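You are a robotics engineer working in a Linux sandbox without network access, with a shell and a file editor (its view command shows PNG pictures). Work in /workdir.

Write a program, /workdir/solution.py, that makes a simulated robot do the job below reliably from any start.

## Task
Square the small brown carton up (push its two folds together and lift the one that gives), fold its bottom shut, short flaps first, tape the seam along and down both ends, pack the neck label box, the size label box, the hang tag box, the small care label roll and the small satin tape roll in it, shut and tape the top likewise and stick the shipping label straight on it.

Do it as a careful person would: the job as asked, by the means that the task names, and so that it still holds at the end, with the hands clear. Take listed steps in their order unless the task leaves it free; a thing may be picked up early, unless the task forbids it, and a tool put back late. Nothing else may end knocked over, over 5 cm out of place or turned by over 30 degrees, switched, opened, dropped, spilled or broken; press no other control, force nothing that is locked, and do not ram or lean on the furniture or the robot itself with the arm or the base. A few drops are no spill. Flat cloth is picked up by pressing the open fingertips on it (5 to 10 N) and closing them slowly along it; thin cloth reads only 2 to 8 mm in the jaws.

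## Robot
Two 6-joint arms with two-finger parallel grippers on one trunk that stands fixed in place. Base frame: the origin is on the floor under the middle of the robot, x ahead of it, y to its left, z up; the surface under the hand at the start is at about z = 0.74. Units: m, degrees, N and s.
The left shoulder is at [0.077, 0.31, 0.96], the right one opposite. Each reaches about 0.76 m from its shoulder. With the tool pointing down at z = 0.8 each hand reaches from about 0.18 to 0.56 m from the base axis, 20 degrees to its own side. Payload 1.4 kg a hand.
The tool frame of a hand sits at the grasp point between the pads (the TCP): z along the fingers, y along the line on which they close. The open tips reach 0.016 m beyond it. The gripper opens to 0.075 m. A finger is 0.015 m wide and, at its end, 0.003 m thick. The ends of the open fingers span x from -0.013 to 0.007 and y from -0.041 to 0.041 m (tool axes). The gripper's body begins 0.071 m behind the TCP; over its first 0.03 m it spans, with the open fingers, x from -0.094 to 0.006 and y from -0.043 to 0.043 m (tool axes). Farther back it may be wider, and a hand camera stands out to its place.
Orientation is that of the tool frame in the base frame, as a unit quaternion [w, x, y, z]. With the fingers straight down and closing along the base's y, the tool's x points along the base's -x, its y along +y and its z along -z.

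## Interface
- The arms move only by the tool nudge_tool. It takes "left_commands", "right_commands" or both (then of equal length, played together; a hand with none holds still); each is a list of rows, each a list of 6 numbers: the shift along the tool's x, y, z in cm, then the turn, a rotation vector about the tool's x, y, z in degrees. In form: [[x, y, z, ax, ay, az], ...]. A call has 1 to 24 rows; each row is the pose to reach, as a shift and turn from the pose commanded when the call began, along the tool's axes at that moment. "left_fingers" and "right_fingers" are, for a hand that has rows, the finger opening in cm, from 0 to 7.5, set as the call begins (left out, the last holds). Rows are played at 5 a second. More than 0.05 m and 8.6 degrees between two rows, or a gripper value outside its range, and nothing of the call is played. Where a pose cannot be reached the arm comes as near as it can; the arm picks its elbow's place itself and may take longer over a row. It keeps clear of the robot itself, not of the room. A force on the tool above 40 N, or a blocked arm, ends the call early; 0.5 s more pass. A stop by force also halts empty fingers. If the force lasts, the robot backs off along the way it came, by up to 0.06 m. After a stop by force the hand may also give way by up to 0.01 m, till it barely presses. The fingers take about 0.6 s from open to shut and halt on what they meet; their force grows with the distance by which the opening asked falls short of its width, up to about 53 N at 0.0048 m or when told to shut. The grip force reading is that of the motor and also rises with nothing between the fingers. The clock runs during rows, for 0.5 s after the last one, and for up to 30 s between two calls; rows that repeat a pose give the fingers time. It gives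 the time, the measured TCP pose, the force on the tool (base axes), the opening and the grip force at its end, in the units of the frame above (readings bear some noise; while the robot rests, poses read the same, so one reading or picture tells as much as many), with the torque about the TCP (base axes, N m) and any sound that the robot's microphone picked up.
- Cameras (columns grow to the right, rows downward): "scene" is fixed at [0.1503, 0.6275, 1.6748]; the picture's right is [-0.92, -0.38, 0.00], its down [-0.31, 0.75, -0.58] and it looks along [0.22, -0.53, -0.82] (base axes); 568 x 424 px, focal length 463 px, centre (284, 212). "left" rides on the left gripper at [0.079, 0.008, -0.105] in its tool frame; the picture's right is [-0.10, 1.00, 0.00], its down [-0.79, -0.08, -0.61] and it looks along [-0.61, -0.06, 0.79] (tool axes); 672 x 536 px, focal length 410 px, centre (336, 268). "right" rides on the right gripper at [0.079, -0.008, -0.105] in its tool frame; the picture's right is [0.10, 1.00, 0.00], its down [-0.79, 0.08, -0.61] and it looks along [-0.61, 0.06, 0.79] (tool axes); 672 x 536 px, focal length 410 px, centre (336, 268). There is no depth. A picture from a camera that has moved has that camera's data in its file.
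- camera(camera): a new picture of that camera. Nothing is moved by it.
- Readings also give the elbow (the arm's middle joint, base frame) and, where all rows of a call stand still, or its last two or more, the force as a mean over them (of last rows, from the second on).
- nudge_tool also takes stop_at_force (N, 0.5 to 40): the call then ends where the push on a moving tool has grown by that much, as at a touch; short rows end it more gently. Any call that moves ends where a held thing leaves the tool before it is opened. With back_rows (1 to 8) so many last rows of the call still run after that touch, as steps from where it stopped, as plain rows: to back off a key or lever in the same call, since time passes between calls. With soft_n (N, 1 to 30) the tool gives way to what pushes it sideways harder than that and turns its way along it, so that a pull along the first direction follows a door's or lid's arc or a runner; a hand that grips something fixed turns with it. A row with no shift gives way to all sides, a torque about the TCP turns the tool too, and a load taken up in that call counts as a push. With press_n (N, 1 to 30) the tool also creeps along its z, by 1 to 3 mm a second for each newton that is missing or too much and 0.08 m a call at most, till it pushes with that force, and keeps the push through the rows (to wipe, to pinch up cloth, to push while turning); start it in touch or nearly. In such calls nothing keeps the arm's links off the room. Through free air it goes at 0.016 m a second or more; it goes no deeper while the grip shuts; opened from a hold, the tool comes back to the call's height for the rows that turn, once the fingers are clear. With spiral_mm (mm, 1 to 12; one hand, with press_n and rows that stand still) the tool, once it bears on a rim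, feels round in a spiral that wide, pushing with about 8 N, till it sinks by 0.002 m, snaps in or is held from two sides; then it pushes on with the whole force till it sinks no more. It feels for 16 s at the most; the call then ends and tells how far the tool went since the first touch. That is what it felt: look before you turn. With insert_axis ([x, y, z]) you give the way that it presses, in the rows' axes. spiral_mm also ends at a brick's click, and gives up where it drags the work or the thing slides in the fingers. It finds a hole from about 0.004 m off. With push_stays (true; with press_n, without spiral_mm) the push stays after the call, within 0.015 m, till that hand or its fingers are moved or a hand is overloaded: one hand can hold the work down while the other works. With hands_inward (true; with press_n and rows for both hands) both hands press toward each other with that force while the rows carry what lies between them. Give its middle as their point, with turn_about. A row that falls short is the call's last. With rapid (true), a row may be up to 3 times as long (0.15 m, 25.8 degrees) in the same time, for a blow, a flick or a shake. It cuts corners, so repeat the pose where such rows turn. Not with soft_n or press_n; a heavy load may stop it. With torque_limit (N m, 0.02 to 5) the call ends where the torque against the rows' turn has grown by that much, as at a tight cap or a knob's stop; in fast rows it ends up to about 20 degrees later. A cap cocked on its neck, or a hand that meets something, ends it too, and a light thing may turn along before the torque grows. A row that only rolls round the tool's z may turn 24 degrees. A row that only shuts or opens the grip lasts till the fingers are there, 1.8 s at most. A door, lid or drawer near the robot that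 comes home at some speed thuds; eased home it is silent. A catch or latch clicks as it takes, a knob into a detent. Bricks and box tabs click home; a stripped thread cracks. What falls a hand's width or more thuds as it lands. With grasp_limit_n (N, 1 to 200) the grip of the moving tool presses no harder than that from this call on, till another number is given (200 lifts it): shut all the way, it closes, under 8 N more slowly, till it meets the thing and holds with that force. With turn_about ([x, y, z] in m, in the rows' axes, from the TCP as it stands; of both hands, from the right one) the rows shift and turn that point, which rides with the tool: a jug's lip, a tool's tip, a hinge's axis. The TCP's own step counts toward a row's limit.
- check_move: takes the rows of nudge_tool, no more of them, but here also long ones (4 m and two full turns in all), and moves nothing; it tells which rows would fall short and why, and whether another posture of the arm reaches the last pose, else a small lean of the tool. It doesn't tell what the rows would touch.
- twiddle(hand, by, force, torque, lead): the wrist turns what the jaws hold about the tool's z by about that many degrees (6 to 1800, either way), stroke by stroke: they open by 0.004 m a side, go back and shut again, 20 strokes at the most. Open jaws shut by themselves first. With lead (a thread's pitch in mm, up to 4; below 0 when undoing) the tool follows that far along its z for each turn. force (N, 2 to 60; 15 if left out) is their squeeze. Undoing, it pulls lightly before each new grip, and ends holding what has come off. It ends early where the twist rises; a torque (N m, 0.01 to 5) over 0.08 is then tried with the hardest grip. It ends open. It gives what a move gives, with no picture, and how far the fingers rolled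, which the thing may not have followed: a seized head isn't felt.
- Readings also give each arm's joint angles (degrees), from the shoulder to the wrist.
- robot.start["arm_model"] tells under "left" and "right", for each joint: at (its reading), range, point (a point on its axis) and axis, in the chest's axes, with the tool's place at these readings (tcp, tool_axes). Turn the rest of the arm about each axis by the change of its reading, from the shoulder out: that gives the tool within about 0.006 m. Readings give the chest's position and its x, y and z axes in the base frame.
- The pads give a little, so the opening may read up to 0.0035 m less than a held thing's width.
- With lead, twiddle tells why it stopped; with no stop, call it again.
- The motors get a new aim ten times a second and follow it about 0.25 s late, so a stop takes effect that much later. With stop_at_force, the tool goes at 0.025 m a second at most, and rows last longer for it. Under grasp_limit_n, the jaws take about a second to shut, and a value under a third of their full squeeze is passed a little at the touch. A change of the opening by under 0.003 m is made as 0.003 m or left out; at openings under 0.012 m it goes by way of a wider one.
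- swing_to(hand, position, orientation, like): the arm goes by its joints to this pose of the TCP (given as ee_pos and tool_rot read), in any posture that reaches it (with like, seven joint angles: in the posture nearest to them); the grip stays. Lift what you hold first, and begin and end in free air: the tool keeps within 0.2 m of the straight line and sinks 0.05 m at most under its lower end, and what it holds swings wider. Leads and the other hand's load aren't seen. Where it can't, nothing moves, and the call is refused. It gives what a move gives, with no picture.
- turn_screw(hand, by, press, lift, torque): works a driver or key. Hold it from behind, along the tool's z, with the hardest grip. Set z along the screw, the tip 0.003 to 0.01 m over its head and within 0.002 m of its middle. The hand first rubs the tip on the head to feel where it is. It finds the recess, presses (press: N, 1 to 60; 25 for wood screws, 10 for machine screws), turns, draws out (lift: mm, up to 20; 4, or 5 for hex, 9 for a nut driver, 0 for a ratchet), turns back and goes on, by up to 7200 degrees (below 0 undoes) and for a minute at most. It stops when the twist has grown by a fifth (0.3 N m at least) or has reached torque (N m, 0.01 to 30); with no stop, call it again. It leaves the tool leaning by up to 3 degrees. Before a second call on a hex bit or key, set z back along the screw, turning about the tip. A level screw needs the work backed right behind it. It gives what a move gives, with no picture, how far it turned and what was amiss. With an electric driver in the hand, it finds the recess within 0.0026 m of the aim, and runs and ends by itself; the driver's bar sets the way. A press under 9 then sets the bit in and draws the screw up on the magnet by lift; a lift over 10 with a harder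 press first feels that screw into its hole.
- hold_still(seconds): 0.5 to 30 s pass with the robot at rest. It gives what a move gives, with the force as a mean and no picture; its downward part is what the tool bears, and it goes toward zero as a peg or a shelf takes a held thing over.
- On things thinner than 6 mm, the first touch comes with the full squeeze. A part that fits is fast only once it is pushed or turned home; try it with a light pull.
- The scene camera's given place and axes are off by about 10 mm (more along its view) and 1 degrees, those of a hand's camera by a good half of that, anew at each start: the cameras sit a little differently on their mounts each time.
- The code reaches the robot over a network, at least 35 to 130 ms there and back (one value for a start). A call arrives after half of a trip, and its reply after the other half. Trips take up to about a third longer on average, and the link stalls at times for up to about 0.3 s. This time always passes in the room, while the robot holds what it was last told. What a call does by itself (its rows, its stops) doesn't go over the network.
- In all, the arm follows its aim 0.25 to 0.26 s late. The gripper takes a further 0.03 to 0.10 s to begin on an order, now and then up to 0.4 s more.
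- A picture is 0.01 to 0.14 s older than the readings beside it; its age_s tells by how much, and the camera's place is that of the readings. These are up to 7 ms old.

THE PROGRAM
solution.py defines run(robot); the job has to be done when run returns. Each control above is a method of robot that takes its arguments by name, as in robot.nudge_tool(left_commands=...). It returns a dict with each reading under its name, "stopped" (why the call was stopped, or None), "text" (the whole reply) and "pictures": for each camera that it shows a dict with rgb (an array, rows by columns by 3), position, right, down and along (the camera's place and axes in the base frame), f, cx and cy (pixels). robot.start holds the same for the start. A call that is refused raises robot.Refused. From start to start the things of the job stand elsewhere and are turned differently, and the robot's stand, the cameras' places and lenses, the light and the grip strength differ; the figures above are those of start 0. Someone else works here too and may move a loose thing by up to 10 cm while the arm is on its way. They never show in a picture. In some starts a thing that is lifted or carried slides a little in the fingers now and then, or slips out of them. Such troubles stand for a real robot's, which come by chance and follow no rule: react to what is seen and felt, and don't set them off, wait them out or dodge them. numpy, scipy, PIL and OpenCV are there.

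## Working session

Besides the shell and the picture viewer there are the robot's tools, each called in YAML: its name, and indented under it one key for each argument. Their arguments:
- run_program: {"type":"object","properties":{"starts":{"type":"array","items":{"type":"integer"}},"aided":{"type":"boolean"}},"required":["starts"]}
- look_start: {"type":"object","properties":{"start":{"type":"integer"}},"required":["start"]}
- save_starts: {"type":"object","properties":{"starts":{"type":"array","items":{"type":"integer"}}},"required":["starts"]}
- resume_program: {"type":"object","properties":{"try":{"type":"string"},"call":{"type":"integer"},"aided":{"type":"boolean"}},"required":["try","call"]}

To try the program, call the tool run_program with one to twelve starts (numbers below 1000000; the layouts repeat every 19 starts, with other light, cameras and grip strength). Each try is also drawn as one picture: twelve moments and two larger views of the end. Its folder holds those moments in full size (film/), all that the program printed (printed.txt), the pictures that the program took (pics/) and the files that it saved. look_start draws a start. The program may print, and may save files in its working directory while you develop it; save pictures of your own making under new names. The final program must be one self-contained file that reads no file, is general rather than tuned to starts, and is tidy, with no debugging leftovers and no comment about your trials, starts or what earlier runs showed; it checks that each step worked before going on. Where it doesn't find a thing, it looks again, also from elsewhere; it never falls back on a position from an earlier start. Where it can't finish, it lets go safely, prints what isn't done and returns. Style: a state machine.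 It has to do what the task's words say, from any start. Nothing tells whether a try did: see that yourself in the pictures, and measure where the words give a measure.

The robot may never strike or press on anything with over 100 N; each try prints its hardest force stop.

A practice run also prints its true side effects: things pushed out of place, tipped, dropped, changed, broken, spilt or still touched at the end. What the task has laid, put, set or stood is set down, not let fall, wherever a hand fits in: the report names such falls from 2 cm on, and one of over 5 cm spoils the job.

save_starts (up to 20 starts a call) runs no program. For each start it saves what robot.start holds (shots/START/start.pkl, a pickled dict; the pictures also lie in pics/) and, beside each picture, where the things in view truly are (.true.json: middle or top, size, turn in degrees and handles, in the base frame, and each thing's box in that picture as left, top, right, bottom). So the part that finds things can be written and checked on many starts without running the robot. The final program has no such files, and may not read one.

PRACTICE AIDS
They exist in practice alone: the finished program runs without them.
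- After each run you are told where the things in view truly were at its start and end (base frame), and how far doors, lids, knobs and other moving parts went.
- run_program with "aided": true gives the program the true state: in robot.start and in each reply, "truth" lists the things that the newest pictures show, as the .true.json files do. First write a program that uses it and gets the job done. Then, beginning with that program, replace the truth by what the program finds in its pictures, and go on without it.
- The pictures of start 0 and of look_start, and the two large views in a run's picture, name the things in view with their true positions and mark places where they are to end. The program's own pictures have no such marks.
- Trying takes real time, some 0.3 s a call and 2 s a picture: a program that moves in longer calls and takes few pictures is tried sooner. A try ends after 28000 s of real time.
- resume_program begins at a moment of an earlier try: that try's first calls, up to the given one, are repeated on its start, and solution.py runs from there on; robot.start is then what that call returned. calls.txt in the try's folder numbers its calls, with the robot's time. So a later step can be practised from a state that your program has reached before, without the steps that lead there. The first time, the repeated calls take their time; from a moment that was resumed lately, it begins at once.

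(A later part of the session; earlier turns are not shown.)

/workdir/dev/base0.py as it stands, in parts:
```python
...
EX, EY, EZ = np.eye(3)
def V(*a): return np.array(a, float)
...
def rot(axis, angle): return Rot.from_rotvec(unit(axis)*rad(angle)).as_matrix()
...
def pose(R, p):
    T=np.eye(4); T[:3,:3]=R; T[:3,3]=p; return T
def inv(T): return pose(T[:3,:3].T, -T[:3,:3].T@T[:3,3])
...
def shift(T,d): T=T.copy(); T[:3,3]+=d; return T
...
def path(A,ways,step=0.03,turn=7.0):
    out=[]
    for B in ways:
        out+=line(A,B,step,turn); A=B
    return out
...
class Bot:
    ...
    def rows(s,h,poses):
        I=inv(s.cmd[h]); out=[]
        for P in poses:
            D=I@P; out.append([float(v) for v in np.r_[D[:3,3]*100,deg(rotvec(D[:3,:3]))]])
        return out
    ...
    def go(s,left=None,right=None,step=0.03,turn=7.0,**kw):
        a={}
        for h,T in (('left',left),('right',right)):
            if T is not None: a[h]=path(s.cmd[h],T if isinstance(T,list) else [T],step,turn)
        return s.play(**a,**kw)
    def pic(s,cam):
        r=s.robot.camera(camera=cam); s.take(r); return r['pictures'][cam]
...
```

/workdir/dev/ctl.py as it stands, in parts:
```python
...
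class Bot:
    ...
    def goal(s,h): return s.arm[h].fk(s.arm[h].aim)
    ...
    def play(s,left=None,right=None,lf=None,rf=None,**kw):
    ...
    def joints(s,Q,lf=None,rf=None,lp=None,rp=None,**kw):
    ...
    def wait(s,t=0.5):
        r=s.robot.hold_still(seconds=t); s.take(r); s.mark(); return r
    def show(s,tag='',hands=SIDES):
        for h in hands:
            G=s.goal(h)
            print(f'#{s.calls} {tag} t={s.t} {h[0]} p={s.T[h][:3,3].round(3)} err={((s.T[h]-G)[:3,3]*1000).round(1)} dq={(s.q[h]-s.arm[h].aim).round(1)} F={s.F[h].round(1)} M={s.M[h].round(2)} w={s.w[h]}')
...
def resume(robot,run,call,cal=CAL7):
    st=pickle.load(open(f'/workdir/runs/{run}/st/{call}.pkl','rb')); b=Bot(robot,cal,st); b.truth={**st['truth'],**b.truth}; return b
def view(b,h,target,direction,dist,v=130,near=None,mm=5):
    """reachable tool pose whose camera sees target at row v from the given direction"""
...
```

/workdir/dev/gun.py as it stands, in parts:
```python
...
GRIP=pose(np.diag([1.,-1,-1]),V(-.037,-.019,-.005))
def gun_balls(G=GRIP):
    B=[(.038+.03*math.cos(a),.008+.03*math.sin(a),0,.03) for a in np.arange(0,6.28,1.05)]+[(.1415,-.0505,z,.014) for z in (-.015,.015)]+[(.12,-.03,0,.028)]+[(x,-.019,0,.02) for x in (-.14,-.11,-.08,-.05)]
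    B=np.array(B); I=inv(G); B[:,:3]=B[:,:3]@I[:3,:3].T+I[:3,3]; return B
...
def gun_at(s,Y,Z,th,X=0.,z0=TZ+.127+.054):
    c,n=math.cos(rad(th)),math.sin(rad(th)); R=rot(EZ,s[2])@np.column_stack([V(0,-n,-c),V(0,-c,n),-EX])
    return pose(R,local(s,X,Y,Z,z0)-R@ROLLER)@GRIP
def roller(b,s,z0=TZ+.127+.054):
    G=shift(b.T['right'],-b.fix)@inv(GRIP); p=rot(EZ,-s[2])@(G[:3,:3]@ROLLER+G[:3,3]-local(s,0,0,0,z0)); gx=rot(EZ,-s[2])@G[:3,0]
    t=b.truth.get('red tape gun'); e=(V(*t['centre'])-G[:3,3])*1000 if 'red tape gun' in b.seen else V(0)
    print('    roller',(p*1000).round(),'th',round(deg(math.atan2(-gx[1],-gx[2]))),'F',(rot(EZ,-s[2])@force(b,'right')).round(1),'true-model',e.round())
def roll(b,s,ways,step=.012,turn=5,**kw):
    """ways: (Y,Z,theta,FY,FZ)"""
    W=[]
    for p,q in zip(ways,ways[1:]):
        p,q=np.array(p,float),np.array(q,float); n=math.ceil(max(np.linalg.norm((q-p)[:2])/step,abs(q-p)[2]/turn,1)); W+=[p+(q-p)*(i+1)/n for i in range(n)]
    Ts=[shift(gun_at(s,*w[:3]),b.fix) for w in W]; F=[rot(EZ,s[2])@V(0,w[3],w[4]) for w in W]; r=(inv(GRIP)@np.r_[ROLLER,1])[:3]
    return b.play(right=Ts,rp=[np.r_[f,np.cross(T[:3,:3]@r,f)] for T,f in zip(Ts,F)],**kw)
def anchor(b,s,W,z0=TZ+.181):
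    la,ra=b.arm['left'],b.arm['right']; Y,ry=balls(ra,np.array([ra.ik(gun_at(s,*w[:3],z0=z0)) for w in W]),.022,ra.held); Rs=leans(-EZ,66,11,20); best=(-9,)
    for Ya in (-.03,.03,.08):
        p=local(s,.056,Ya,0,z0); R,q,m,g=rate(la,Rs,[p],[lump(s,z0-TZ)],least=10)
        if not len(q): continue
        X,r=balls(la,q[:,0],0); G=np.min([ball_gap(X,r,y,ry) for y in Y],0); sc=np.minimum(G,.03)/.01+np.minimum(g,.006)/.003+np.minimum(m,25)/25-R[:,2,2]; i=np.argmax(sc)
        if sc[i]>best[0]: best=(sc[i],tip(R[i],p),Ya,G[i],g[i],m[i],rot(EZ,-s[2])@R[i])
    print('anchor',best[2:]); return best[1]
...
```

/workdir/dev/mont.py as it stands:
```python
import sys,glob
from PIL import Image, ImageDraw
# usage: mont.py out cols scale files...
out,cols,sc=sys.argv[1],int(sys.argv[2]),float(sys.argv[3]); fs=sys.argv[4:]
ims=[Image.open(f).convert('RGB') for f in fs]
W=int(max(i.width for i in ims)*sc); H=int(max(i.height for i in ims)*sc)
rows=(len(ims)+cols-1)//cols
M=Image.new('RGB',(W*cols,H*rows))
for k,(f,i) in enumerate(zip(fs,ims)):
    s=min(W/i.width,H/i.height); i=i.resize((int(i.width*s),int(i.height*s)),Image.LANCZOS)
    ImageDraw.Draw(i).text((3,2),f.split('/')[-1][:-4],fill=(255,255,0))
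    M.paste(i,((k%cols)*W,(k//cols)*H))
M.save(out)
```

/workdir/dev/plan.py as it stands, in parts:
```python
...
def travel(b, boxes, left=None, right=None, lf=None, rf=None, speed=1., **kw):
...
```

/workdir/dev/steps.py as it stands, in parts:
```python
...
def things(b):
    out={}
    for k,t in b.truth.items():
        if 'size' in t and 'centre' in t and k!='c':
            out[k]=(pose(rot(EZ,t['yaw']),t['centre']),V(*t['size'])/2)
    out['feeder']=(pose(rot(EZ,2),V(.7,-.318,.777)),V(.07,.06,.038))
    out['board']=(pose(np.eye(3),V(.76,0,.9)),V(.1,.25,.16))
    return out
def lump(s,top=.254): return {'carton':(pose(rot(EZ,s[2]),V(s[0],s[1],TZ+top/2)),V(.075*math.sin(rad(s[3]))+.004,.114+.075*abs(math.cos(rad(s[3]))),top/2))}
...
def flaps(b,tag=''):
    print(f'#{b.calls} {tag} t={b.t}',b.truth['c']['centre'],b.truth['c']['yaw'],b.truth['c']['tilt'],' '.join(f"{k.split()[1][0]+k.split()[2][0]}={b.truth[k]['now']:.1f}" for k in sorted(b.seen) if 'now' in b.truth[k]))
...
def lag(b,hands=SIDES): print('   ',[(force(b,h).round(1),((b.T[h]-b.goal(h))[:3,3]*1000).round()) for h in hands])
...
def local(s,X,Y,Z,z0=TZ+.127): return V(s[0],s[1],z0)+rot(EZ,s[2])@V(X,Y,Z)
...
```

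View /workdir/start0/pics/000_scene.png

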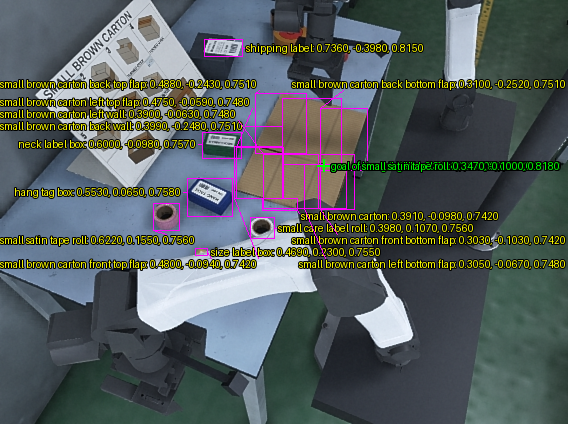

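```bash
cd /workdir; cat > solution.py <<'E'
import sys; sys.path.insert(0,'/workdir/dev')
from top import *
import gun
ZT=.8445
gun.gun_at.__defaults__=(0.,ZT); gun.roller.__defaults__=(ZT,)
def run(robot):
    b=resume(robot,'054_start7',276); s=(.419,-.042,43,90); arm=b.arm['right']
    for k in list(b.truth):
        if 'box' in k or 'roll' in k: b.truth.pop(k)
    B={k:v for k,v in things(b).items() if 'box' not in k and 'roll' not in k and 'gun' not in k}; B.update(lump(s,.105))
    G=pose(rot(EZ,57),V(.439,-.479,.769)); T=G@GRIP
    travel(b,{**B,'gun':(G,V(.155,.063,.03))},right=shift(T,EZ*.07),rf=.05); b.go(right=T,step=.015); b.play(right=[T]*4,rf=0); b.show('grip',['right'])
    arm.held=gun_balls(); arm.load=(.45,V(.062,-.01,0)); b.fix=V(.002,.002,.007); b.go(right=shift(T,EZ*.07),step=.015)
    W=[(-.16,0,-10,0,0),(-.14,-.05,-10,0,0),(-.1255,-.05,-10,1,0),(-.1255,-.05,-10,4,0),(-.1255,-.004,-8,3,0),(-.1255,.016,-5,0,0),(-.105,.02,0,1,0),(-.1,.012,0,1,-5),(-.03,.012,5,1,-5)]
    travel(b,B,right=shift(gun_at(s,*W[0][:3]),b.fix))
    for i,j in ((0,3),(3,5),(5,8)):
        roll(b,s,W[i:j+1]); flaps(b,str(W[j])); roller(b,s)
    b.go(left=shift(b.goal('left'),EZ*.02),lp=[EZ*0]); flaps(b,'let go')
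    W=[(-.03,.012,5,1,-5),(.03,.012,20,0,-5),(.07,.012,54,0,-5),(.10,.012,54,0,-5),(.112,.012,54,0,-3),(.130,.004,54,0,0),(.130,-.010,54,0,0),(.1255,-.010,54,-4.5,-1),(.1255,-.058,54,-4.5,0),(.1255,-.058,54,0,0),(.15,-.058,54,0,0),(.17,.05,20,0,0)]
    H=anchor(b,s,W[:-1],z0=ZT)
    travel(b,B,left=shift(H,EZ*.02),lf=0); b.go(left=H,step=.008); b.play(left=[H]*2,lp=-EZ*13); flaps(b,'anchor'); lag(b,['left'])
    for i,j in ((0,3),(3,7),(7,8),(8,11)):
        roll(b,s,W[i:j+1],step=.007); flaps(b,str(W[j])); roller(b,s)
    b.go(left=shift(H,EZ*.02),lp=[EZ*0])
    travel(b,B,left=view(b,'left',local(s,0,.11,0,ZT),rot(EZ,43)@V(0,-.7,-.7),.28),right=gun_at(s,-.2,.08,0),lf=.075); b.pic('left')
    T=pose(rot(EZ,55),V(.43,-.48,.769))@GRIP
    travel(b,B,right=shift(T,EZ*.06)); b.go(right=shift(T,EZ*.003),step=.01); arm.load=None; b.play(right=[T]*2); b.play(right=[T]*3,rf=.05); b.go(right=shift(T,EZ*.07)); arm.held=None
    B['gun']=(T@inv(GRIP),V(.155,.063,.03))
    travel(b,B,right=view(b,'right',V(.67,-.318,.815),V(.6,0,-.8),.25),rf=.075); b.pic('right'); print(b.truth['shipping label'])
E
DRY=1 python3 dev/dry.py 054_start7 276 2>&1 | tail -30
```

```text
dry ok, t= 62.6
#280 grip t=9.4 r p=[ 0.424 -0.52   0.749] err=[-10.4  -0.1 -15.4] dq=[-0.5  1.5  1.  -0.7  0.9  0.5] F=[0 0 0] M=[0 0 0] w=0.0
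#283 (-0.1255, -0.05, -10, 4, 0) t=18.8 [0.474, 0.013, 0.792] -47.0 90 bb=90.0 bt=86.1 bw=92.1 fb=90.0 ft=-1.4 lb=89.7 lt=90.0 lw=87.9 rb=89.7 rt=90.0 rw=87.9
    roller [  8. -94. -23.] th -12 F [-2.7  0.3 -0.5] true-model [-103. -317. -181.]
#284 (-0.1255, 0.016, -5, 0, 0) t=20.6 [0.474, 0.013, 0.792] -47.0 90 bb=90.0 bt=86.1 bw=92.1 fb=90.0 ft=-1.4 lb=89.7 lt=90.0 lw=87.9 rb=89.7 rt=90.0 rw=87.9
    roller [  26. -147.   66.] th 1 F [-4.2  0.9  0.5] true-model [-118. -301. -284.]
#285 (-0.03, 0.012, 5, 1, -5) t=23.2 [0.474, 0.013, 0.792] -47.0 90 bb=90.0 bt=86.1 bw=92.1 fb=90.0 ft=-1.4 lb=89.7 lt=90.0 lw=87.9 rb=89.7 rt=90.0 rw=87.9
    roller [-12. -20.   1.] th 5 F [0.6 0.3 0.6] true-model [ -16. -389. -222.]
#286 let go t=24.4 [0.474, 0.013, 0.792] -47.0 90 bb=90.0 bt=86.1 bw=92.1 fb=90.0 ft=-1.4 lb=89.7 lt=90.0 lw=87.9 rb=89.7 rt=90.0 rw=87.9
anchor (0.08, np.float64(0.024865368787566317), np.float64(0.005220730421903192), np.float64(40.93126213188772), array([[-0.2842,  0.8655, -0.4125],
       [ 0.6982, -0.1081, -0.7077],
       [-0.6571, -0.4892, -0.5736]]))
#289 anchor t=28.4 [0.474, 0.013, 0.792] -47.0 90 bb=90.0 bt=86.1 bw=92.1 fb=90.0 ft=-1.4 lb=89.7 lt=90.0 lw=87.9 rb=89.7 rt=90.0 rw=87.9
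    [(array([-0.3,  1.4,  0.9]), array([-36.,  29., -58.]))]
#290 (0.1, 0.012, 54, 0, -5) t=33.2 [0.474, 0.013, 0.792] -47.0 90 bb=90.0 bt=86.1 bw=92.1 fb=90.0 ft=-1.4 lb=89.7 lt=90.0 lw=87.9 rb=89.7 rt=90.0 rw=87.9
    roller [ -0. 108.   4.] th 52 F [2.7 0.2 0.3] true-model [ 148. -577. -205.]
#291 (0.1255, -0.01, 54, -4.5, -1) t=35.4 [0.474, 0.013, 0.792] -47.0 90 bb=90.0 bt=86.1 bw=92.1 fb=90.0 ft=-1.4 lb=89.7 lt=90.0 lw=87.9 rb=89.7 rt=90.0 rw=87.9
    roller [-8. 88. 18.] th 58 F [-2.4  0.2 -0.8] true-model [ 146. -567. -211.]
#292 (0.1255, -0.058, 54, -4.5, 0) t=37.4 [0.474, 0.013, 0.792] -47.0 90 bb=90.0 bt=86.1 bw=92.1 fb=90.0 ft=-1.4 lb=89.7 lt=90.0 lw=87.9 rb=89.7 rt=90.0 rw=87.9
    roller [-11.  87. -39.] th 60 F [ 0.1  0.  -0.6] true-model [ 148. -569. -152.]
#293 (0.17, 0.05, 20, 0, 0) t=42.4 [0.474, 0.013, 0.792] -47.0 90 bb=90.0 bt=86.1 bw=92.1 fb=90.0 ft=-1.4 lb=89.7 lt=90.0 lw=87.9 rb=89.7 rt=90.0 rw=87.9
    roller [ 26. 181. 101.] th 16 F [-3.7 -0.5  0.4] true-model [ 133. -567. -325.]
{'name': 'shipping label', 'centre': [0.667, -0.318, 0.815], 'size': [0.064, 0.1, 0.0], 'yaw': -88.0, 'tilt': 0, 'foot_top_z': [0.814, 0.816]}
```

resume_program:
  try: "054_start7"
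  call: 276
  aided: true

```text
start 7: the program ran to its end; ended at 595 s after 28 calls; force stops 0; side effects: none; picture: runs/055_start7/film.png
truly, at the start (base frame, m): small brown carton middle [0.335, -0.004, 0.742], turned -87.0 degrees; neck label box middle [0.322, 0.181, 0.757], turned -19.0 degrees; small brown carton inside top [0.29, -0.006, 0.818], turned -87.0 degrees; size label box middle [0.365, 0.431, 0.755], turned -167.0 degrees; hang tag box middle [0.584, 0.002, 0.758], turned -90.0 degrees; small care label roll middle [0.416, 0.265, 0.756], turned -94.0 degrees; small satin tape roll middle [0.654, 0.303, 0.756], turned -13.0 degrees; shipping label middle [0.667, -0.318, 0.815], turned -88.0 degrees; small brown carton front bottom flap middle [0.246, -0.008, 0.742], turned to 0.0 degrees (shut 90.0, open 0.0); small brown carton left bottom flap middle [0.248, 0.027, 0.748], turned to 0.0 degrees (shut 90.0, open 0.0); small brown carton left wall middle [0.333, 0.032, 0.748], turned to 2.0 degrees (shut 90.0, open 0.0); small brown carton back bottom flap middle [0.254, -0.158, 0.751], turned to 0.0 degrees (shut 90.0, open 0.0); small brown carton back wall middle [0.343, -0.153, 0.751], turned to 178.0 degrees (shut 90.0, open 0.0); small brown carton left top flap middle [0.418, 0.036, 0.748], turned to 0.0 degrees (shut 90.0, open 0.0); small brown carton front top flap middle [0.423, 0.001, 0.742], turned to 0.0 degrees (shut 90.0, open 0.0); small brown carton back top flap middle [0.431, -0.148, 0.751], turned to 0.0 degrees (shut 90.0, open 0.0)
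truly, at the end (base frame, m): small brown carton middle [0.45, 0.175, 0.792], turned -51.0 degrees; small care label roll middle [0.394, 0.118, 0.798], turned -161.0 degrees; small satin tape roll middle [0.442, 0.073, 0.799], turned -58.0 degrees; shipping label middle [0.667, -0.318, 0.815], turned -88.0 degrees; small brown carton back top flap middle [0.349, 0.089, 0.875], turned to 34.2 degrees (shut 90.0, open 0.0); small brown carton left top flap middle [0.345, 0.183, 0.841], turned to 87.5 degrees (shut 90.0, open 0.0); small brown carton front top flap middle [0.43, 0.158, 0.871], turned to 43.2 degrees (shut 90.0, open 0.0); label feeder middle [0.7, -0.316, 0.777], turned -88.0 degrees; small brown carton back wall middle [0.332, 0.076, 0.793], turned to 91.3 degrees (shut 90.0, open 0.0); small brown carton left wall middle [0.321, 0.212, 0.792], turned to 88.7 degrees (shut 90.0, open 0.0); small brown carton right top flap middle [0.437, 0.067, 0.841], turned to 86.8 degrees (shut 90.0, open 0.0); small brown carton left bottom flap middle [0.345, 0.183, 0.746], turned to 89.7 degrees (shut 90.0, open 0.0); red tape gun middle [0.435, -0.472, 0.769], turned 53.0 degrees; small brown carton front bottom flap middle [0.42, 0.151, 0.742], turned to 89.9 degrees (shut 90.0, open 0.0); small brown carton right wall middle [0.461, 0.038, 0.792], turned to 88.7 degrees (shut 90.0, open 0.0); small brown carton right bottom flap middle [0.437, 0.067, 0.746], turned to 89.7 degrees (shut 90.0, open 0.0)
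truly, parts that move: small brown carton front bottom flap turns from 90 (shut) to 0 (open) degrees: 0 at the start, 0 to 90.1 on the way, 89.9 at the end; small brown carton left bottom flap turns from 90 (shut) to 0 (open) degrees: 0 at the start, 0 to 89.8 on the way, 89.7 at the end; small brown carton left wall turns from 90 (shut) to 0 (open) degrees: 2 at the start, 2 to 88.7 on the way, 88.7 at the end; small brown carton back bottom flap turns from 90 (shut) to 0 (open) degrees: 0 at the start, 0 to 90.1 on the way, 89.9 at the end; small brown carton back wall turns from 90 (shut) to 0 (open) degrees: 178 at the start, 91.3 to 178 on the way, 91.3 at the end; small brown carton left top flap turns from 90 (shut) to 0 (open) degrees: 0 at the start, -1.8 to 107 on the way, 87.5 at the end; small brown carton front top flap turns from 90 (shut) to 0 (open) degrees: 0 at the start, -3.7 to 77.8 on the way, 43.2 at the end; small brown carton back top flap turns from 90 (shut) to 0 (open) degrees: 0 at the start, -3.8 to 82.7 on the way, 34.2 at the end
#280 grip t=539.9 r p=[ 0.433 -0.522  0.764] err=[-1.8 -1.8  0. ] dq=[-0.5  0.2 -0.4  0.6 -0.4  0.2] F=[-0.3  0.2  7.4] M=[-0.26  0.02 -0.03] w=0.0219
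#283 (-0.1255, -0.05, -10, 4, 0) t=549.4 [0.49, 0.005, 0.792] -70.0 90 bb=90.0 bt=46.0 bw=91.6 ft=43.3 lb=89.7 lt=88.0 lw=88.4 rt=88.0
    roller [  -6. -117.  -59.] th -11 F [-1.   4.   3.1] true-model [-0. -3. -0.]
#284 (-0.1255, 0.016, -5, 0, 0) t=551.2 [0.49, 0.005, 0.792] -70.0 90 bb=90.0 bt=46.0 bw=91.6 ft=43.3 lb=89.7 lt=87.9 lw=88.4 rt=88.0
    roller [   3. -122.   14.] th -5 F [-1.  -0.4  3.1] true-model [-0. -0. -0.]
#285 (-0.03, 0.012, 5, 1, -5) t=553.8 [0.49, 0.005, 0.792] -70.0 90 bb=90.0 bt=46.1 bw=91.7 ft=45.9 lb=89.7 lt=88.0 lw=88.3 rt=88.1
    roller [  -8. -100.    5.] th 13 F [-7.3 10.8  0.2] true-model [ 2. -4.  1.]
#286 let go t=555.0 [0.475, 0.046, 0.792] -62.0 90 bb=90.0 bt=46.0 bw=91.7 ft=45.5 lt=88.0 lw=88.3 rt=88.1 rw=88.3
anchor (0.08, np.float64(0.024865368787566317), np.float64(0.005220730421903192), np.float64(40.93126213188772), array([[-0.2842,  0.8655, -0.4125],
       [ 0.6982, -0.1081, -0.7077],
       [-0.6571, -0.4892, -0.5736]]))
#289 anchor t=559.8 [0.495, 0.144, 0.794] -52.0 91 bb=90.0 bt=37.9 bw=91.3 ft=43.2 lt=87.5 rt=87.2 rw=88.7
    [(array([  3. ,  -4.5, -21.6]), array([ -0., -10.,  29.]))]
#290 (0.1, 0.012, 54, 0, -5) t=564.6 [0.495, 0.144, 0.794] -52.0 91 bb=90.0 bt=38.1 bw=91.3 ft=43.2 lt=87.5 rt=87.2 rw=88.7
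    roller [-19. 101. -24.] th 53 F [ 1.3 -0.2  4. ] true-model [ 3.  2. -1.]
#291 (0.1255, -0.01, 54, -4.5, -1) t=566.8 [0.495, 0.144, 0.793] -52.0 90 bb=90.0 bt=37.6 bw=91.3 ft=43.2 lt=87.5 rt=87.2 rw=88.7
    roller [-17.  92. -11.] th 58 F [-2.4 -0.6  3.8] true-model [ 1.  3. -1.]
#292 (0.1255, -0.058, 54, -4.5, 0) t=568.8 [0.495, 0.144, 0.793] -52.0 90 bb=89.9 bt=37.7 bw=91.3 ft=43.1 lt=87.5 rt=87.2 rw=88.7
    roller [-20.  86. -58.] th 60 F [-2.1 -0.2  4.6] true-model [2. 3. 0.]
#293 (0.17, 0.05, 20, 0, 0) t=573.8 [0.495, 0.144, 0.793] -52.0 90 bb=89.9 bt=37.8 bw=91.3 ft=43.1 lt=87.5 rt=87.2 rw=88.7
    roller [  4. 170.  50.] th 20 F [-1.1  0.   2.7] true-model [-1.  5. -2.]
{'name': 'shipping label', 'centre': [0.667, -0.318, 0.815], 'size': [0.064, 0.1, 0.0], 'yaw': -88.0, 'tilt': 0, 'foot_top_z': [0.814, 0.816]}
```

```bash
cd /workdir; cat tmp/st.py; python3 tmp/st.py 055_start7 277 284; head -12 runs/055_start7/printed.txt; tail -12 runs/054_start7/printed.txt; tail -14 runs/055_start7/calls.txt | head -3
```

```text
import sys; sys.path.insert(0,'/workdir/dev')
from ctl import *
run=sys.argv[1]
for c in range(int(sys.argv[2]),int(sys.argv[3])+1):
    st=pickle.load(open(f'runs/{run}/st/{c}.pkl','rb')); q,T,F,M,w,t=st['meas']; o=f'{c} t={t} '
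    for h in SIDES:
        N=fk(h,q[h]); o+=f"| {h[0]} tip={(T[h][:3,3]+T[h][:3,2]*.017).round(3)} cmd-meas={((st[h][0]-N)[:3,3]*1000).round()} F={F[h].round(1)} "
    print(o)
277 t=535.3 | l tip=[ 0.373 -0.028  0.84 ] cmd-meas=[-26.  60. -69.] F=[-3.   0.4 18.2] | r tip=[ 0.451 -0.5    0.819] cmd-meas=[-12.   3. -11.] F=[ 0.6 -0.5  2.5] 
278 t=536.5 | l tip=[ 0.373 -0.028  0.84 ] cmd-meas=[-26.  60. -69.] F=[-2.2 -1.  16.8] | r tip=[ 0.433 -0.522  0.814] cmd-meas=[-2. -3. -4.] F=[-6.4  5.6  0.2] 
279 t=538.1 | l tip=[ 0.373 -0.029  0.84 ] cmd-meas=[-26.  60. -69.] F=[-2.6 -0.9 17.9] | r tip=[ 0.43  -0.52   0.746] cmd-meas=[ -6.   0. -14.] F=[ 0.5 -0.6  7.4] 
280 t=539.9 | l tip=[ 0.373 -0.029  0.839] cmd-meas=[-26.  60. -69.] F=[-3.2  0.1 17.9] | r tip=[ 0.433 -0.522  0.747] cmd-meas=[ -9.   2. -15.] F=[-0.3  0.2  7.4] 
281 t=541.7 | l tip=[ 0.373 -0.028  0.84 ] cmd-meas=[-27.  59. -69.] F=[-3.4  0.  18.1] | r tip=[ 0.437 -0.525  0.811] cmd-meas=[ 8. -0. 35.] F=[-0.5 -0.4 -8.6] 
282 t=547.2 | l tip=[ 0.373 -0.028  0.84 ] cmd-meas=[-27.  60. -70.] F=[-2.6  0.4 16.9] | r tip=[ 0.588 -0.184  1.013] cmd-meas=[-2.  3. 53.] F=[10.1  0.2 -6.7] 
283 t=549.4 | l tip=[ 0.373 -0.028  0.84 ] cmd-meas=[-27.  60. -70.] F=[-4.   0.4 19.1] | r tip=[ 0.561 -0.159  0.961] cmd-meas=[-10.  20.  36.] F=[ 8.9 -3.6 -7.6] 
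284 t=551.2 | l tip=[ 0.373 -0.028  0.84 ] cmd-meas=[-27.  60. -70.] F=[-4.   0.3 17.6] | r tip=[ 0.553 -0.148  1.041] cmd-meas=[ 6. -1. 56.] F=[-1.7 -1.1 -9.5] 
#280 grip t=539.9 r p=[ 0.433 -0.522  0.764] err=[-1.8 -1.8  0. ] dq=[-0.5  0.2 -0.4  0.6 -0.4  0.2] F=[-0.3  0.2  7.4] M=[-0.26  0.02 -0.03] w=0.0219
#283 (-0.1255, -0.05, -10, 4, 0) t=549.4 [0.49, 0.005, 0.792] -70.0 90 bb=90.0 bt=46.0 bw=91.6 ft=43.3 lb=89.7 lt=88.0 lw=88.4 rt=88.0
    roller [  -6. -117.  -59.] th -11 F [-1.   4.   3.1] true-model [-0. -3. -0.]
#284 (-0.1255, 0.016, -5, 0, 0) t=551.2 [0.49, 0.005, 0.792] -70.0 90 bb=90.0 bt=46.0 bw=91.6 ft=43.3 lb=89.7 lt=87.9 lw=88.4 rt=88.0
    roller [   3. -122.   14.] th -5 F [-1.  -0.4  3.1] true-model [-0. -0. -0.]
#285 (-0.03, 0.012, 5, 1, -5) t=553.8 [0.49, 0.005, 0.792] -70.0 90 bb=90.0 bt=46.1 bw=91.7 ft=45.9 lb=89.7 lt=88.0 lw=88.3 rt=88.1
    roller [  -8. -100.    5.] th 13 F [-7.3 10.8  0.2] true-model [ 2. -4.  1.]
#286 let go t=555.0 [0.475, 0.046, 0.792] -62.0 90 bb=90.0 bt=46.0 bw=91.7 ft=45.5 lt=88.0 lw=88.3 rt=88.1 rw=88.3
anchor (0.08, np.float64(0.024865368787566317), np.float64(0.005220730421903192), np.float64(40.93126213188772), array([[-0.2842,  0.8655, -0.4125],
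       [ 0.6982, -0.1081, -0.7077],
       [-0.6571, -0.4892, -0.5736]]))
#289 anchor t=559.8 [0.495, 0.144, 0.794] -52.0 91 bb=90.0 bt=37.9 bw=91.3 ft=43.2 lt=87.5 rt=87.2 rw=88.7
#262 b93 t=497.8 [0.474, 0.013, 0.792] -47.0 90 bb=90.0 bt=-1.5 bw=92.1 fb=90.0 lb=89.7 lt=89.0 lw=87.9 rb=89.7 rt=87.1 rw=87.9
    [(array([-2.4,  1.8, -6.4]), array([ 10., -16.,  21.])), (array([-0.4, -0.1,  0.6]), array([ 1., -1., -1.]))]
#265 anchor t=504.0 [0.474, 0.013, 0.792] -47.0 90 bb=90.0 bt=-2.4 bw=92.1 fb=90.0 lb=89.7 lt=89.0 lw=87.9 rb=89.7 rt=87.2 rw=87.9
[27, 35, 38]
#270 f46 t=514.8 [0.474, 0.013, 0.792] -47.0 90 bb=90.0 bt=53.7 bw=92.1 fb=90.0 lb=89.7 lt=89.2 lw=87.9 rb=89.7 rt=88.7 rw=87.9
    [(array([ 1.3, -1.4, -6.7]), array([ 3.,  9., -8.])), (array([-2.4, -2.3, -9.9]), array([17., 11.,  8.]))]
#271 f93 t=516.8 [0.474, 0.013, 0.792] -47.0 90 bb=90.0 bt=90.3 bw=92.1 fb=90.0 lb=89.7 lt=90.0 lw=87.9 rb=89.7 rt=90.0 rw=87.9
    [(array([ 1.1,  0.2, -8.1]), array([-8., -1., -1.])), (array([-2.4, -2.4, -9.5]), array([15., 11.,  3.]))]
#273 free t=523.1 [0.474, 0.013, 0.792] -47.0 90 bb=90.0 bt=51.6 bw=92.1 fb=90.0 lb=89.7 lt=89.5 lw=87.9 rb=89.7 rt=89.1 rw=87.9
#275 straddle t=528.6 [0.474, 0.013, 0.792] -47.0 90 bb=90.0 bt=85.9 bw=92.1 fb=90.0 lb=89.7 lt=90.0 lw=87.9 rb=89.7 rt=90.0 rw=87.9
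#276 alone t=530.0 [0.474, 0.013, 0.792] -47.0 90 bb=90.0 bt=86.1 bw=92.1 fb=90.0 lb=89.7 lt=90.0 lw=87.9 rb=89.7 rt=90.0 rw=87.9
    [(array([  2.1,  -0.6, -15.2]), array([-9., -2., -1.])), (array([-0.9, -1.5, -1.1]), array([1., 6., 1.]))]
291 566.8 s nudge_tool
292 568.8 s nudge_tool
293 573.8 s nudge_tool
```

View /workdir/runs/055_start7/film.png

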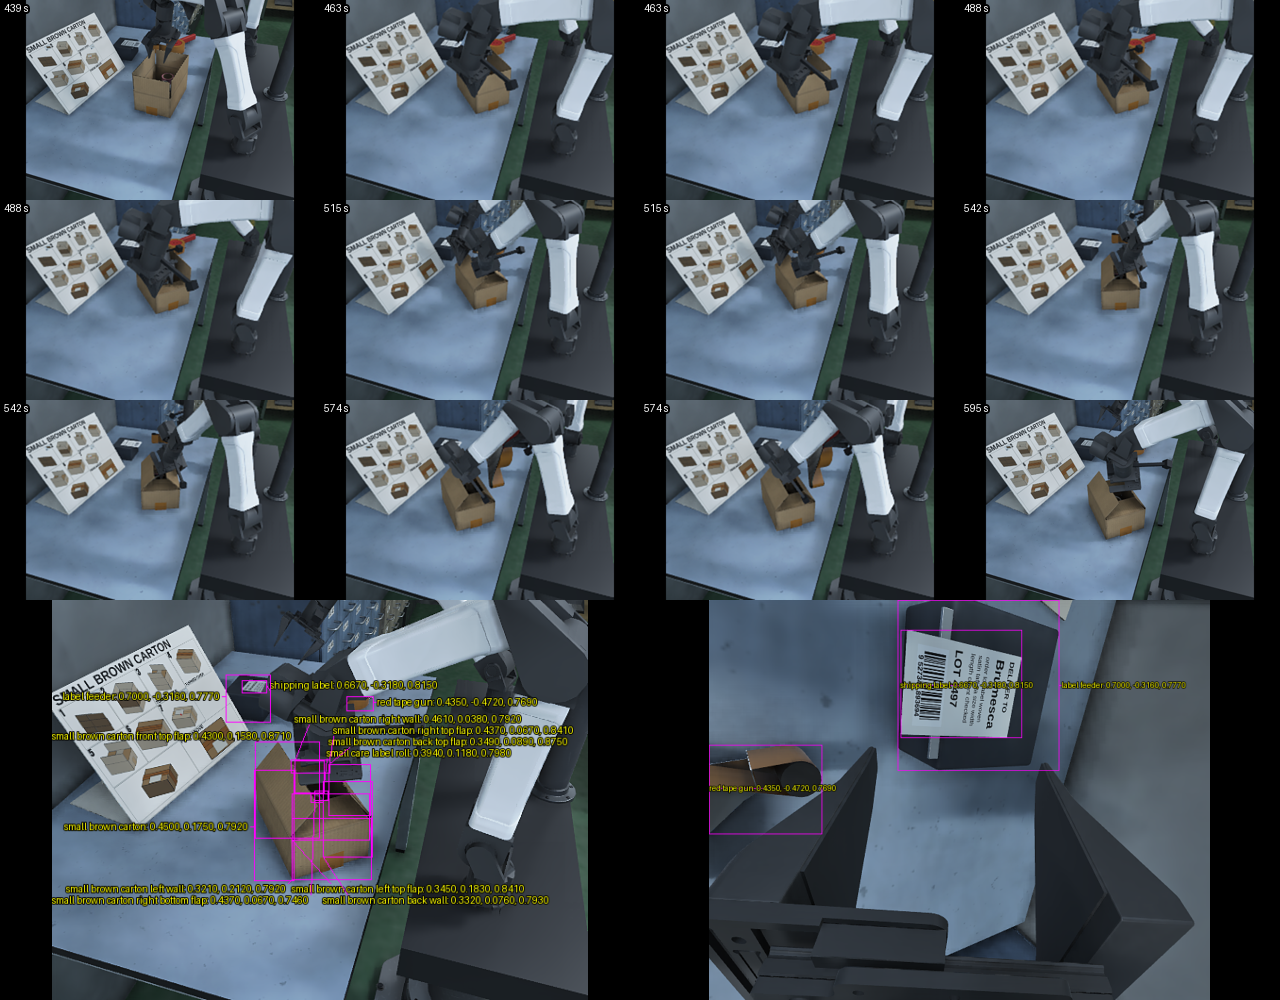

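```bash
cd /workdir; cat > tmp/tr.py <<'E'
import sys; sys.path.insert(0,'/workdir/dev')
from ctl import *
run=sys.argv[1]; keys=sys.argv[4:]
for c in range(int(sys.argv[2]),int(sys.argv[3])+1):
    st=pickle.load(open(f'runs/{run}/st/{c}.pkl','rb')); q,T,F,M,w,t=st['meas']; tr=st['truth']
    print(c,t,[(tr[k]['centre'],tr[k].get('now',tr[k].get('yaw'))) if k in tr else None for k in keys],'L',(T['left'][:3,3]+T['left'][:3,2]*.017).round(3))
E
python3 tmp/tr.py 054_start7 255 276 c 'c back wall' 'c back top flap' 'c left wall'; python3 tmp/tr.py 055_start7 277 283 c 'c back wall' 'c back top flap' 'c left wall'
```

```text
255 486.3 [([0.462, 0.034, 0.792], -48.0), ([0.352, -0.074, 0.792], 92.1), ([0.352, -0.073, 0.881], 0.6), ([0.332, 0.063, 0.792], 87.9)] L [0.334 0.298 0.981]
256 487.3 [([0.462, 0.034, 0.792], -48.0), ([0.352, -0.074, 0.792], 92.1), ([0.352, -0.073, 0.881], 0.6), ([0.332, 0.063, 0.792], 87.9)] L [0.334 0.298 0.981]
257 491.1 [([0.462, 0.034, 0.792], -48.0), ([0.352, -0.074, 0.792], 92.1), ([0.352, -0.073, 0.881], 0.6), ([0.332, 0.063, 0.792], 87.9)] L [0.43  0.101 0.935]
258 492.2 [([0.462, 0.034, 0.792], -48.0), ([0.352, -0.074, 0.792], 92.1), ([0.352, -0.073, 0.881], 0.6), ([0.332, 0.063, 0.792], 87.9)] L [0.428 0.108 0.915]
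259 493.8 [([0.462, 0.034, 0.792], -48.0), ([0.352, -0.074, 0.792], 92.1), ([0.352, -0.073, 0.881], 0.6), ([0.332, 0.063, 0.792], 87.9)] L [0.404 0.086 0.911]
260 495.1 [([0.462, 0.034, 0.792], -48.0), ([0.352, -0.074, 0.792], 92.1), ([0.352, -0.073, 0.881], 0.6), ([0.332, 0.063, 0.792], 87.9)] L [0.385 0.068 0.895]
261 496.2 [([0.462, 0.033, 0.792], -48.0), ([0.352, -0.074, 0.792], 92.1), ([0.351, -0.075, 0.881], -2.6), ([0.332, 0.063, 0.792], 87.9)] L [0.374 0.058 0.873]
262 497.8 [([0.474, 0.013, 0.792], -47.0), ([0.365, -0.095, 0.792], 92.1), ([0.364, -0.096, 0.881], -1.5), ([0.343, 0.041, 0.792], 87.9)] L [0.384 0.034 0.868]
263 501.5 [([0.474, 0.013, 0.793], -47.0), ([0.365, -0.096, 0.792], 92.1), ([0.364, -0.096, 0.881], -1.7), ([0.343, 0.04, 0.792], 87.9)] L [0.384 0.033 0.868]
264 502.9 [([0.474, 0.013, 0.793], -47.0), ([0.365, -0.096, 0.792], 92.1), ([0.364, -0.097, 0.881], -1.7), ([0.343, 0.04, 0.792], 87.9)] L [0.384 0.033 0.868]
265 504.0 [([0.474, 0.013, 0.792], -47.0), ([0.365, -0.096, 0.792], 92.1), ([0.364, -0.097, 0.881], -2.4), ([0.343, 0.04, 0.792], 87.9)] L [0.384 0.032 0.867]
266 505.2 [([0.474, 0.013, 0.792], -47.0), ([0.365, -0.096, 0.792], 92.1), ([0.364, -0.096, 0.881], -1.5), ([0.343, 0.04, 0.792], 87.9)] L [0.378 0.049 0.891]
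267 510.8 [([0.474, 0.013, 0.792], -47.0), ([0.365, -0.096, 0.792], 92.1), ([0.364, -0.096, 0.881], -1.5), ([0.343, 0.04, 0.792], 87.9)] L [ 0.295 -0.054  0.93 ]
268 511.8 [([0.474, 0.013, 0.792], -47.0), ([0.365, -0.096, 0.792], 92.1), ([0.364, -0.096, 0.881], -1.5), ([0.343, 0.04, 0.792], 87.9)] L [ 0.305 -0.062  0.928]
269 512.8 [([0.474, 0.013, 0.792], -47.0), ([0.365, -0.096, 0.792], 92.1), ([0.363, -0.097, 0.881], -3.6), ([0.343, 0.04, 0.792], 87.9)] L [ 0.3   -0.064  0.916]
270 514.8 [([0.474, 0.013, 0.792], -47.0), ([0.365, -0.096, 0.792], 92.1), ([0.388, -0.075, 0.866], 53.7), ([0.343, 0.04, 0.792], 87.9)] L [ 0.35  -0.019  0.886]
271 516.8 [([0.474, 0.013, 0.792], -47.0), ([0.365, -0.096, 0.792], 92.1), ([0.393, -0.07, 0.843], 90.3), ([0.343, 0.04, 0.792], 87.9)] L [ 0.355 -0.014  0.845]
272 521.3 [([0.474, 0.013, 0.792], -47.0), ([0.365, -0.096, 0.792], 92.1), ([0.393, -0.07, 0.843], 90.3), ([0.343, 0.04, 0.792], 87.9)] L [ 0.354 -0.014  0.845]
273 523.1 [([0.474, 0.013, 0.792], -47.0), ([0.365, -0.096, 0.792], 92.1), ([0.387, -0.075, 0.867], 51.6), ([0.343, 0.04, 0.792], 87.9)] L [ 0.338 -0.036  0.9  ]
274 526.6 [([0.474, 0.013, 0.792], -47.0), ([0.365, -0.096, 0.792], 92.1), ([0.387, -0.075, 0.867], 51.6), ([0.343, 0.04, 0.792], 87.9)] L [ 0.39  -0.03   0.892]
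275 528.6 [([0.474, 0.013, 0.792], -47.0), ([0.365, -0.096, 0.792], 92.1), ([0.393, -0.07, 0.846], 85.9), ([0.343, 0.04, 0.792], 87.9)] L [ 0.392 -0.022  0.848]
276 530.0 [([0.474, 0.013, 0.792], -47.0), ([0.365, -0.096, 0.792], 92.1), ([0.393, -0.07, 0.846], 86.1), ([0.343, 0.04, 0.792], 87.9)] L [ 0.39  -0.022  0.847]
277 535.3 [([0.49, 0.005, 0.792], -70.0), ([0.347, -0.051, 0.792], 91.6), ([0.372, -0.042, 0.87], 45.7), ([0.38, 0.082, 0.792], 88.4)] L [ 0.373 -0.028  0.84 ]
278 536.5 [([0.49, 0.005, 0.792], -70.0), ([0.347, -0.051, 0.792], 91.6), ([0.373, -0.042, 0.87], 45.7), ([0.38, 0.082, 0.792], 88.4)] L [ 0.373 -0.028  0.84 ]
279 538.1 [([0.49, 0.005, 0.792], -70.0), ([0.347, -0.051, 0.792], 91.6), ([0.373, -0.042, 0.87], 45.7), ([0.38, 0.082, 0.792], 88.4)] L [ 0.373 -0.029  0.84 ]
280 539.9 [([0.49, 0.005, 0.792], -70.0), ([0.347, -0.051, 0.792], 91.6), ([0.373, -0.042, 0.87], 45.8), ([0.38, 0.082, 0.792], 88.4)] L [ 0.373 -0.029  0.839]
281 541.7 [([0.49, 0.005, 0.792], -70.0), ([0.347, -0.051, 0.792], 91.6), ([0.373, -0.042, 0.87], 45.8), ([0.38, 0.082, 0.792], 88.4)] L [ 0.373 -0.028  0.84 ]
282 547.2 [([0.49, 0.005, 0.792], -70.0), ([0.347, -0.051, 0.792], 91.6), ([0.373, -0.042, 0.87], 45.9), ([0.38, 0.082, 0.792], 88.4)] L [ 0.373 -0.028  0.84 ]
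283 549.4 [([0.49, 0.005, 0.792], -70.0), ([0.347, -0.051, 0.792], 91.6), ([0.373, -0.042, 0.87], 46.0), ([0.38, 0.082, 0.792], 88.4)] L [ 0.373 -0.028  0.84 ]
```

```bash
cd /workdir; cp solution.py tmp/exp055.py; cat > solution.py <<'E'
import sys; sys.path.insert(0,'/workdir/dev')
from top import *
def run(robot):
    b=resume(robot,'054_start7',276); s=(.419,-.042,43,90); arm=b.arm['right']
    b.pic('right'); flaps(b,'r'); b.pic('left'); flaps(b,'l'); b.wait(5); flaps(b,'waited'); lag(b)
    B={k:v for k,v in things(b).items() if 'box' not in k and 'roll' not in k and 'gun' not in k}; B.update(lump(s,.105))
    G=pose(rot(EZ,57),V(.439,-.479,.769)); T=G@GRIP
    J=b.joints; rows={}
    b.joints=lambda Q,*a,**k:rows.update(Q)
    travel(b,{**B,'gun':(G,V(.155,.063,.03))},right=shift(T,EZ*.07),rf=.05); b.joints=J
    Q=rows['right']
    for i in range(0,len(Q),3):
        b.joints({'right':Q[i:i+3]},None,.05); flaps(b,str(i)); lag(b); print(b.T['right'][:3,3].round(3))
        if i==3: b.pic('scene')
E
```

```text
(no output)
```

resume_program:
  try: "054_start7"
  call: 276
  aided: true

```text
start 7: the program ran to its end; ended at 546 s after 13 calls; force stops 0; side effects: ship carton back is still touched; ship carton back top is still touched; ship carton left top is still touched; picture: runs/056_start7/film.png
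truly, at the start (base frame, m): small brown carton middle [0.335, -0.004, 0.742], turned -87.0 degrees; neck label box middle [0.322, 0.181, 0.757], turned -19.0 degrees; small brown carton inside top [0.29, -0.006, 0.818], turned -87.0 degrees; size label box middle [0.365, 0.431, 0.755], turned -167.0 degrees; hang tag box middle [0.584, 0.002, 0.758], turned -90.0 degrees; small care label roll middle [0.416, 0.265, 0.756], turned -94.0 degrees; small satin tape roll middle [0.654, 0.303, 0.756], turned -13.0 degrees; shipping label middle [0.667, -0.318, 0.815], turned -88.0 degrees; small brown carton front bottom flap middle [0.246, -0.008, 0.742], turned to 0.0 degrees (shut 90.0, open 0.0); small brown carton left bottom flap middle [0.248, 0.027, 0.748], turned to 0.0 degrees (shut 90.0, open 0.0); small brown carton left wall middle [0.333, 0.032, 0.748], turned to 2.0 degrees (shut 90.0, open 0.0); small brown carton back bottom flap middle [0.254, -0.158, 0.751], turned to 0.0 degrees (shut 90.0, open 0.0); small brown carton back wall middle [0.343, -0.153, 0.751], turned to 178.0 degrees (shut 90.0, open 0.0); small brown carton left top flap middle [0.418, 0.036, 0.748], turned to 0.0 degrees (shut 90.0, open 0.0); small brown carton front top flap middle [0.423, 0.001, 0.742], turned to 0.0 degrees (shut 90.0, open 0.0); small brown carton back top flap middle [0.431, -0.148, 0.751], turned to 0.0 degrees (shut 90.0, open 0.0)
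truly, at the end (base frame, m): small brown carton middle [0.49, 0.005, 0.792], turned -70.0 degrees; small care label roll middle [0.417, -0.031, 0.798], turned 177.0 degrees; small satin tape roll middle [0.443, -0.09, 0.799], turned -81.0 degrees; shipping label middle [0.667, -0.318, 0.815], turned -88.0 degrees; small brown carton back top flap middle [0.373, -0.042, 0.87], turned to 45.9 degrees (shut 90.0, open 0.0); small brown carton left top flap middle [0.394, 0.046, 0.84], turned to 87.9 degrees (shut 90.0, open 0.0); small brown carton back wall middle [0.347, -0.051, 0.792], turned to 91.6 degrees (shut 90.0, open 0.0); red tape gun middle [0.439, -0.479, 0.769], turned 57.0 degrees; small brown carton front top flap middle [0.465, -0.004, 0.871], turned to 43.3 degrees (shut 90.0, open 0.0); small brown carton right top flap middle [0.443, -0.093, 0.84], turned to 88.0 degrees (shut 90.0, open 0.0); small brown carton back bottom flap middle [0.383, -0.038, 0.742], turned to 90.0 degrees (shut 90.0, open 0.0); small brown carton left wall middle [0.38, 0.082, 0.792], turned to 88.4 degrees (shut 90.0, open 0.0); small brown carton right wall middle [0.457, -0.128, 0.792], turned to 88.4 degrees (shut 90.0, open 0.0); label feeder middle [0.7, -0.316, 0.777], turned -88.0 degrees; leaflet middle [0.785, 0.004, 0.873], turned -100.0 degrees; size label cabinet fifth row first drawer middle [0.729, -0.83, 0.816], slid to 0.0 (shut 0.0, open 0.225)
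truly, parts that move: small brown carton front bottom flap turns from 90 (shut) to 0 (open) degrees: 0 at the start, 0 to 0 on the way, 0 at the end; small brown carton left bottom flap turns from 90 (shut) to 0 (open) degrees: 0 at the start, 0 to 0 on the way, 0 at the end; small brown carton left wall turns from 90 (shut) to 0 (open) degrees: 2 at the start, 2 to 88.4 on the way, 88.4 at the end; small brown carton back bottom flap turns from 90 (shut) to 0 (open) degrees: 0 at the start, 0 to 90 on the way, 90 at the end; small brown carton back wall turns from 90 (shut) to 0 (open) degrees: 178 at the start, 91.6 to 178 on the way, 91.6 at the end; small brown carton left top flap turns from 90 (shut) to 0 (open) degrees: 0 at the start, 0 to 88 on the way, 87.9 at the end; small brown carton front top flap turns from 90 (shut) to 0 (open) degrees: 0 at the start, 0 to 45.2 on the way, 43.3 at the end; small brown carton back top flap turns from 90 (shut) to 0 (open) degrees: 0 at the start, 0 to 45.9 on the way, 45.9 at the end
w=88.3 rt=88.0 rw=88.3
#279 waited t=535.6 [0.49, 0.005, 0.792] -70.0 90 bb=90.0 bt=45.7 bw=91.6 ft=43.5 lt=87.9 lw=88.4 rt=88.0 rw=88.4
    [(array([  3.8,   1.3, -15.1]), array([-25.,  -8.,  -8.])), (array([-0.7, -1.1,  0.8]), array([ 0.,  1., -4.]))]
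#280 0 t=537.1 [0.49, 0.005, 0.792] -70.0 90 bb=90.0 bt=45.7 bw=91.6 ft=45.2 lt=88.0 lw=88.4 rt=88.0 rw=88.4
    [(array([  3.8,   1.3, -15.2]), array([-25.,  -8.,  -8.])), (array([-1. , -0.6,  0. ]), array([ 3.,  1., -2.]))]
[ 0.507 -0.131  0.891]
#281 3 t=538.3 [0.49, 0.005, 0.792] -70.0 90 bb=90.0 bt=45.7 bw=91.6 ft=43.5 lt=87.9 lw=88.4 rt=88.0 rw=88.4
    [(array([  3.8,   1.3, -15.2]), array([-25.,  -8.,  -8.])), (array([-0.3, -0.4,  0.3]), array([-0.,  1., -1.]))]
[ 0.51  -0.186  0.885]
#283 6 t=539.5 [0.49, 0.005, 0.792] -70.0 90 bb=90.0 bt=45.8 bw=91.6 ft=43.3 lt=87.9 lw=88.4 rt=88.0 rw=88.4
    [(array([  3.8,   1.3, -15.2]), array([-25.,  -8.,  -8.])), (array([-0.7, -0.3,  0.5]), array([-1., -0., -3.]))]
[ 0.511 -0.241  0.875]
#284 9 t=540.7 [0.49, 0.005, 0.792] -70.0 90 bb=90.0 bt=45.8 bw=91.6 ft=43.3 lt=87.9 lw=88.4 rt=88.0 rw=88.4
    [(array([  3.8,   1.3, -15.1]), array([-25.,  -8.,  -8.])), (array([-0.9, -0.4,  0.9]), array([-1.,  0., -4.]))]
[ 0.509 -0.295  0.868]
#285 12 t=541.9 [0.49, 0.005, 0.792] -70.0 90 bb=90.0 bt=45.8 bw=91.6 ft=43.3 lt=87.9 lw=88.4 rt=88.0 rw=88.4
    [(array([  3.8,   1.2, -15.4]), array([-24.,  -8.,  -8.])), (array([-0.5, -0.1,  0.6]), array([-0., -0., -3.]))]
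[ 0.502 -0.35   0.86 ]
#286 15 t=543.1 [0.49, 0.005, 0.792] -70.0 90 bb=90.0 bt=45.9 bw=91.6 ft=43.3 lt=87.9 lw=88.4 rt=88.0 rw=88.4
    [(array([  3.9,   1.2, -15.5]), array([-25.,  -8.,  -8.])), (array([-0.2, -0.1,  0.1]), array([-1.,  1., -3.]))]
[ 0.489 -0.405  0.852]
#287 18 t=544.3 [0.49, 0.005, 0.792] -70.0 90 bb=90.0 bt=45.9 bw=91.6 ft=43.3 lt=87.9 lw=88.4 rt=88.0 rw=88.4
    [(array([  3.9,   1.2, -15.5]), array([-25.,  -8.,  -8.])), (array([-0.6, -0.3,  1. ]), array([-2.,  2., -4.]))]
[ 0.468 -0.459  0.842]
#288 21 t=545.5 [0.49, 0.005, 0.792] -70.0 90 bb=90.0 bt=45.9 bw=91.6 ft=43.3 lt=88.0 lw=88.4 rt=88.0 rw=88.4
    [(array([  3.9,   1.2, -15.5]), array([-25.,  -8.,  -8.])), (array([-0.4, -0.1,  1.2]), array([-2.,  1., -5.]))]
[ 0.437 -0.516  0.831]
#289 24 t=546.3 [0.49, 0.005, 0.792] -70.0 90 bb=90.0 bt=45.9 bw=91.6 ft=43.3 lt=87.9 lw=88.4 rt=88.0 rw=88.4
    [(array([  3.9,   1.2, -15.5]), array([-25.,  -8.,  -8.])), (array([-0.4, -0.2,  1.1]), array([ 1.,  1., -4.]))]
[ 0.436 -0.52   0.83 ]
```

```bash
cd /workdir; head -5 runs/056_start7/printed.txt; ls runs/056_start7/pics; python3 dev/mont.py tmp/m.png 2 1 runs/056_start7/pics/*right.png runs/056_start7/pics/*left.png runs/054_start7/pics/337_scene.png runs/056_start7/pics/*scene.png
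```

```text
#277 r t=530.0 [0.49, 0.005, 0.792] -70.0 90 bb=90.0 bt=45.7 bw=91.7 ft=43.5 lt=87.9 lw=88.3 rt=88.0 rw=88.3
#278 l t=530.0 [0.49, 0.005, 0.792] -70.0 90 bb=90.0 bt=45.7 bw=91.7 ft=43.5 lt=87.9 lw=88.3 rt=88.0 rw=88.3
#279 waited t=535.6 [0.49, 0.005, 0.792] -70.0 90 bb=90.0 bt=45.7 bw=91.6 ft=43.5 lt=87.9 lw=88.4 rt=88.0 rw=88.4
    [(array([  3.8,   1.3, -15.1]), array([-25.,  -8.,  -8.])), (array([-0.7, -1.1,  0.8]), array([ 0.,  1., -4.]))]
#280 0 t=537.1 [0.49, 0.005, 0.792] -70.0 90 bb=90.0 bt=45.7 bw=91.6 ft=45.2 lt=88.0 lw=88.4 rt=88.0 rw=88.4
341_right.json
341_right.png
342_left.json
342_left.png
346_scene.json
346_scene.png
```

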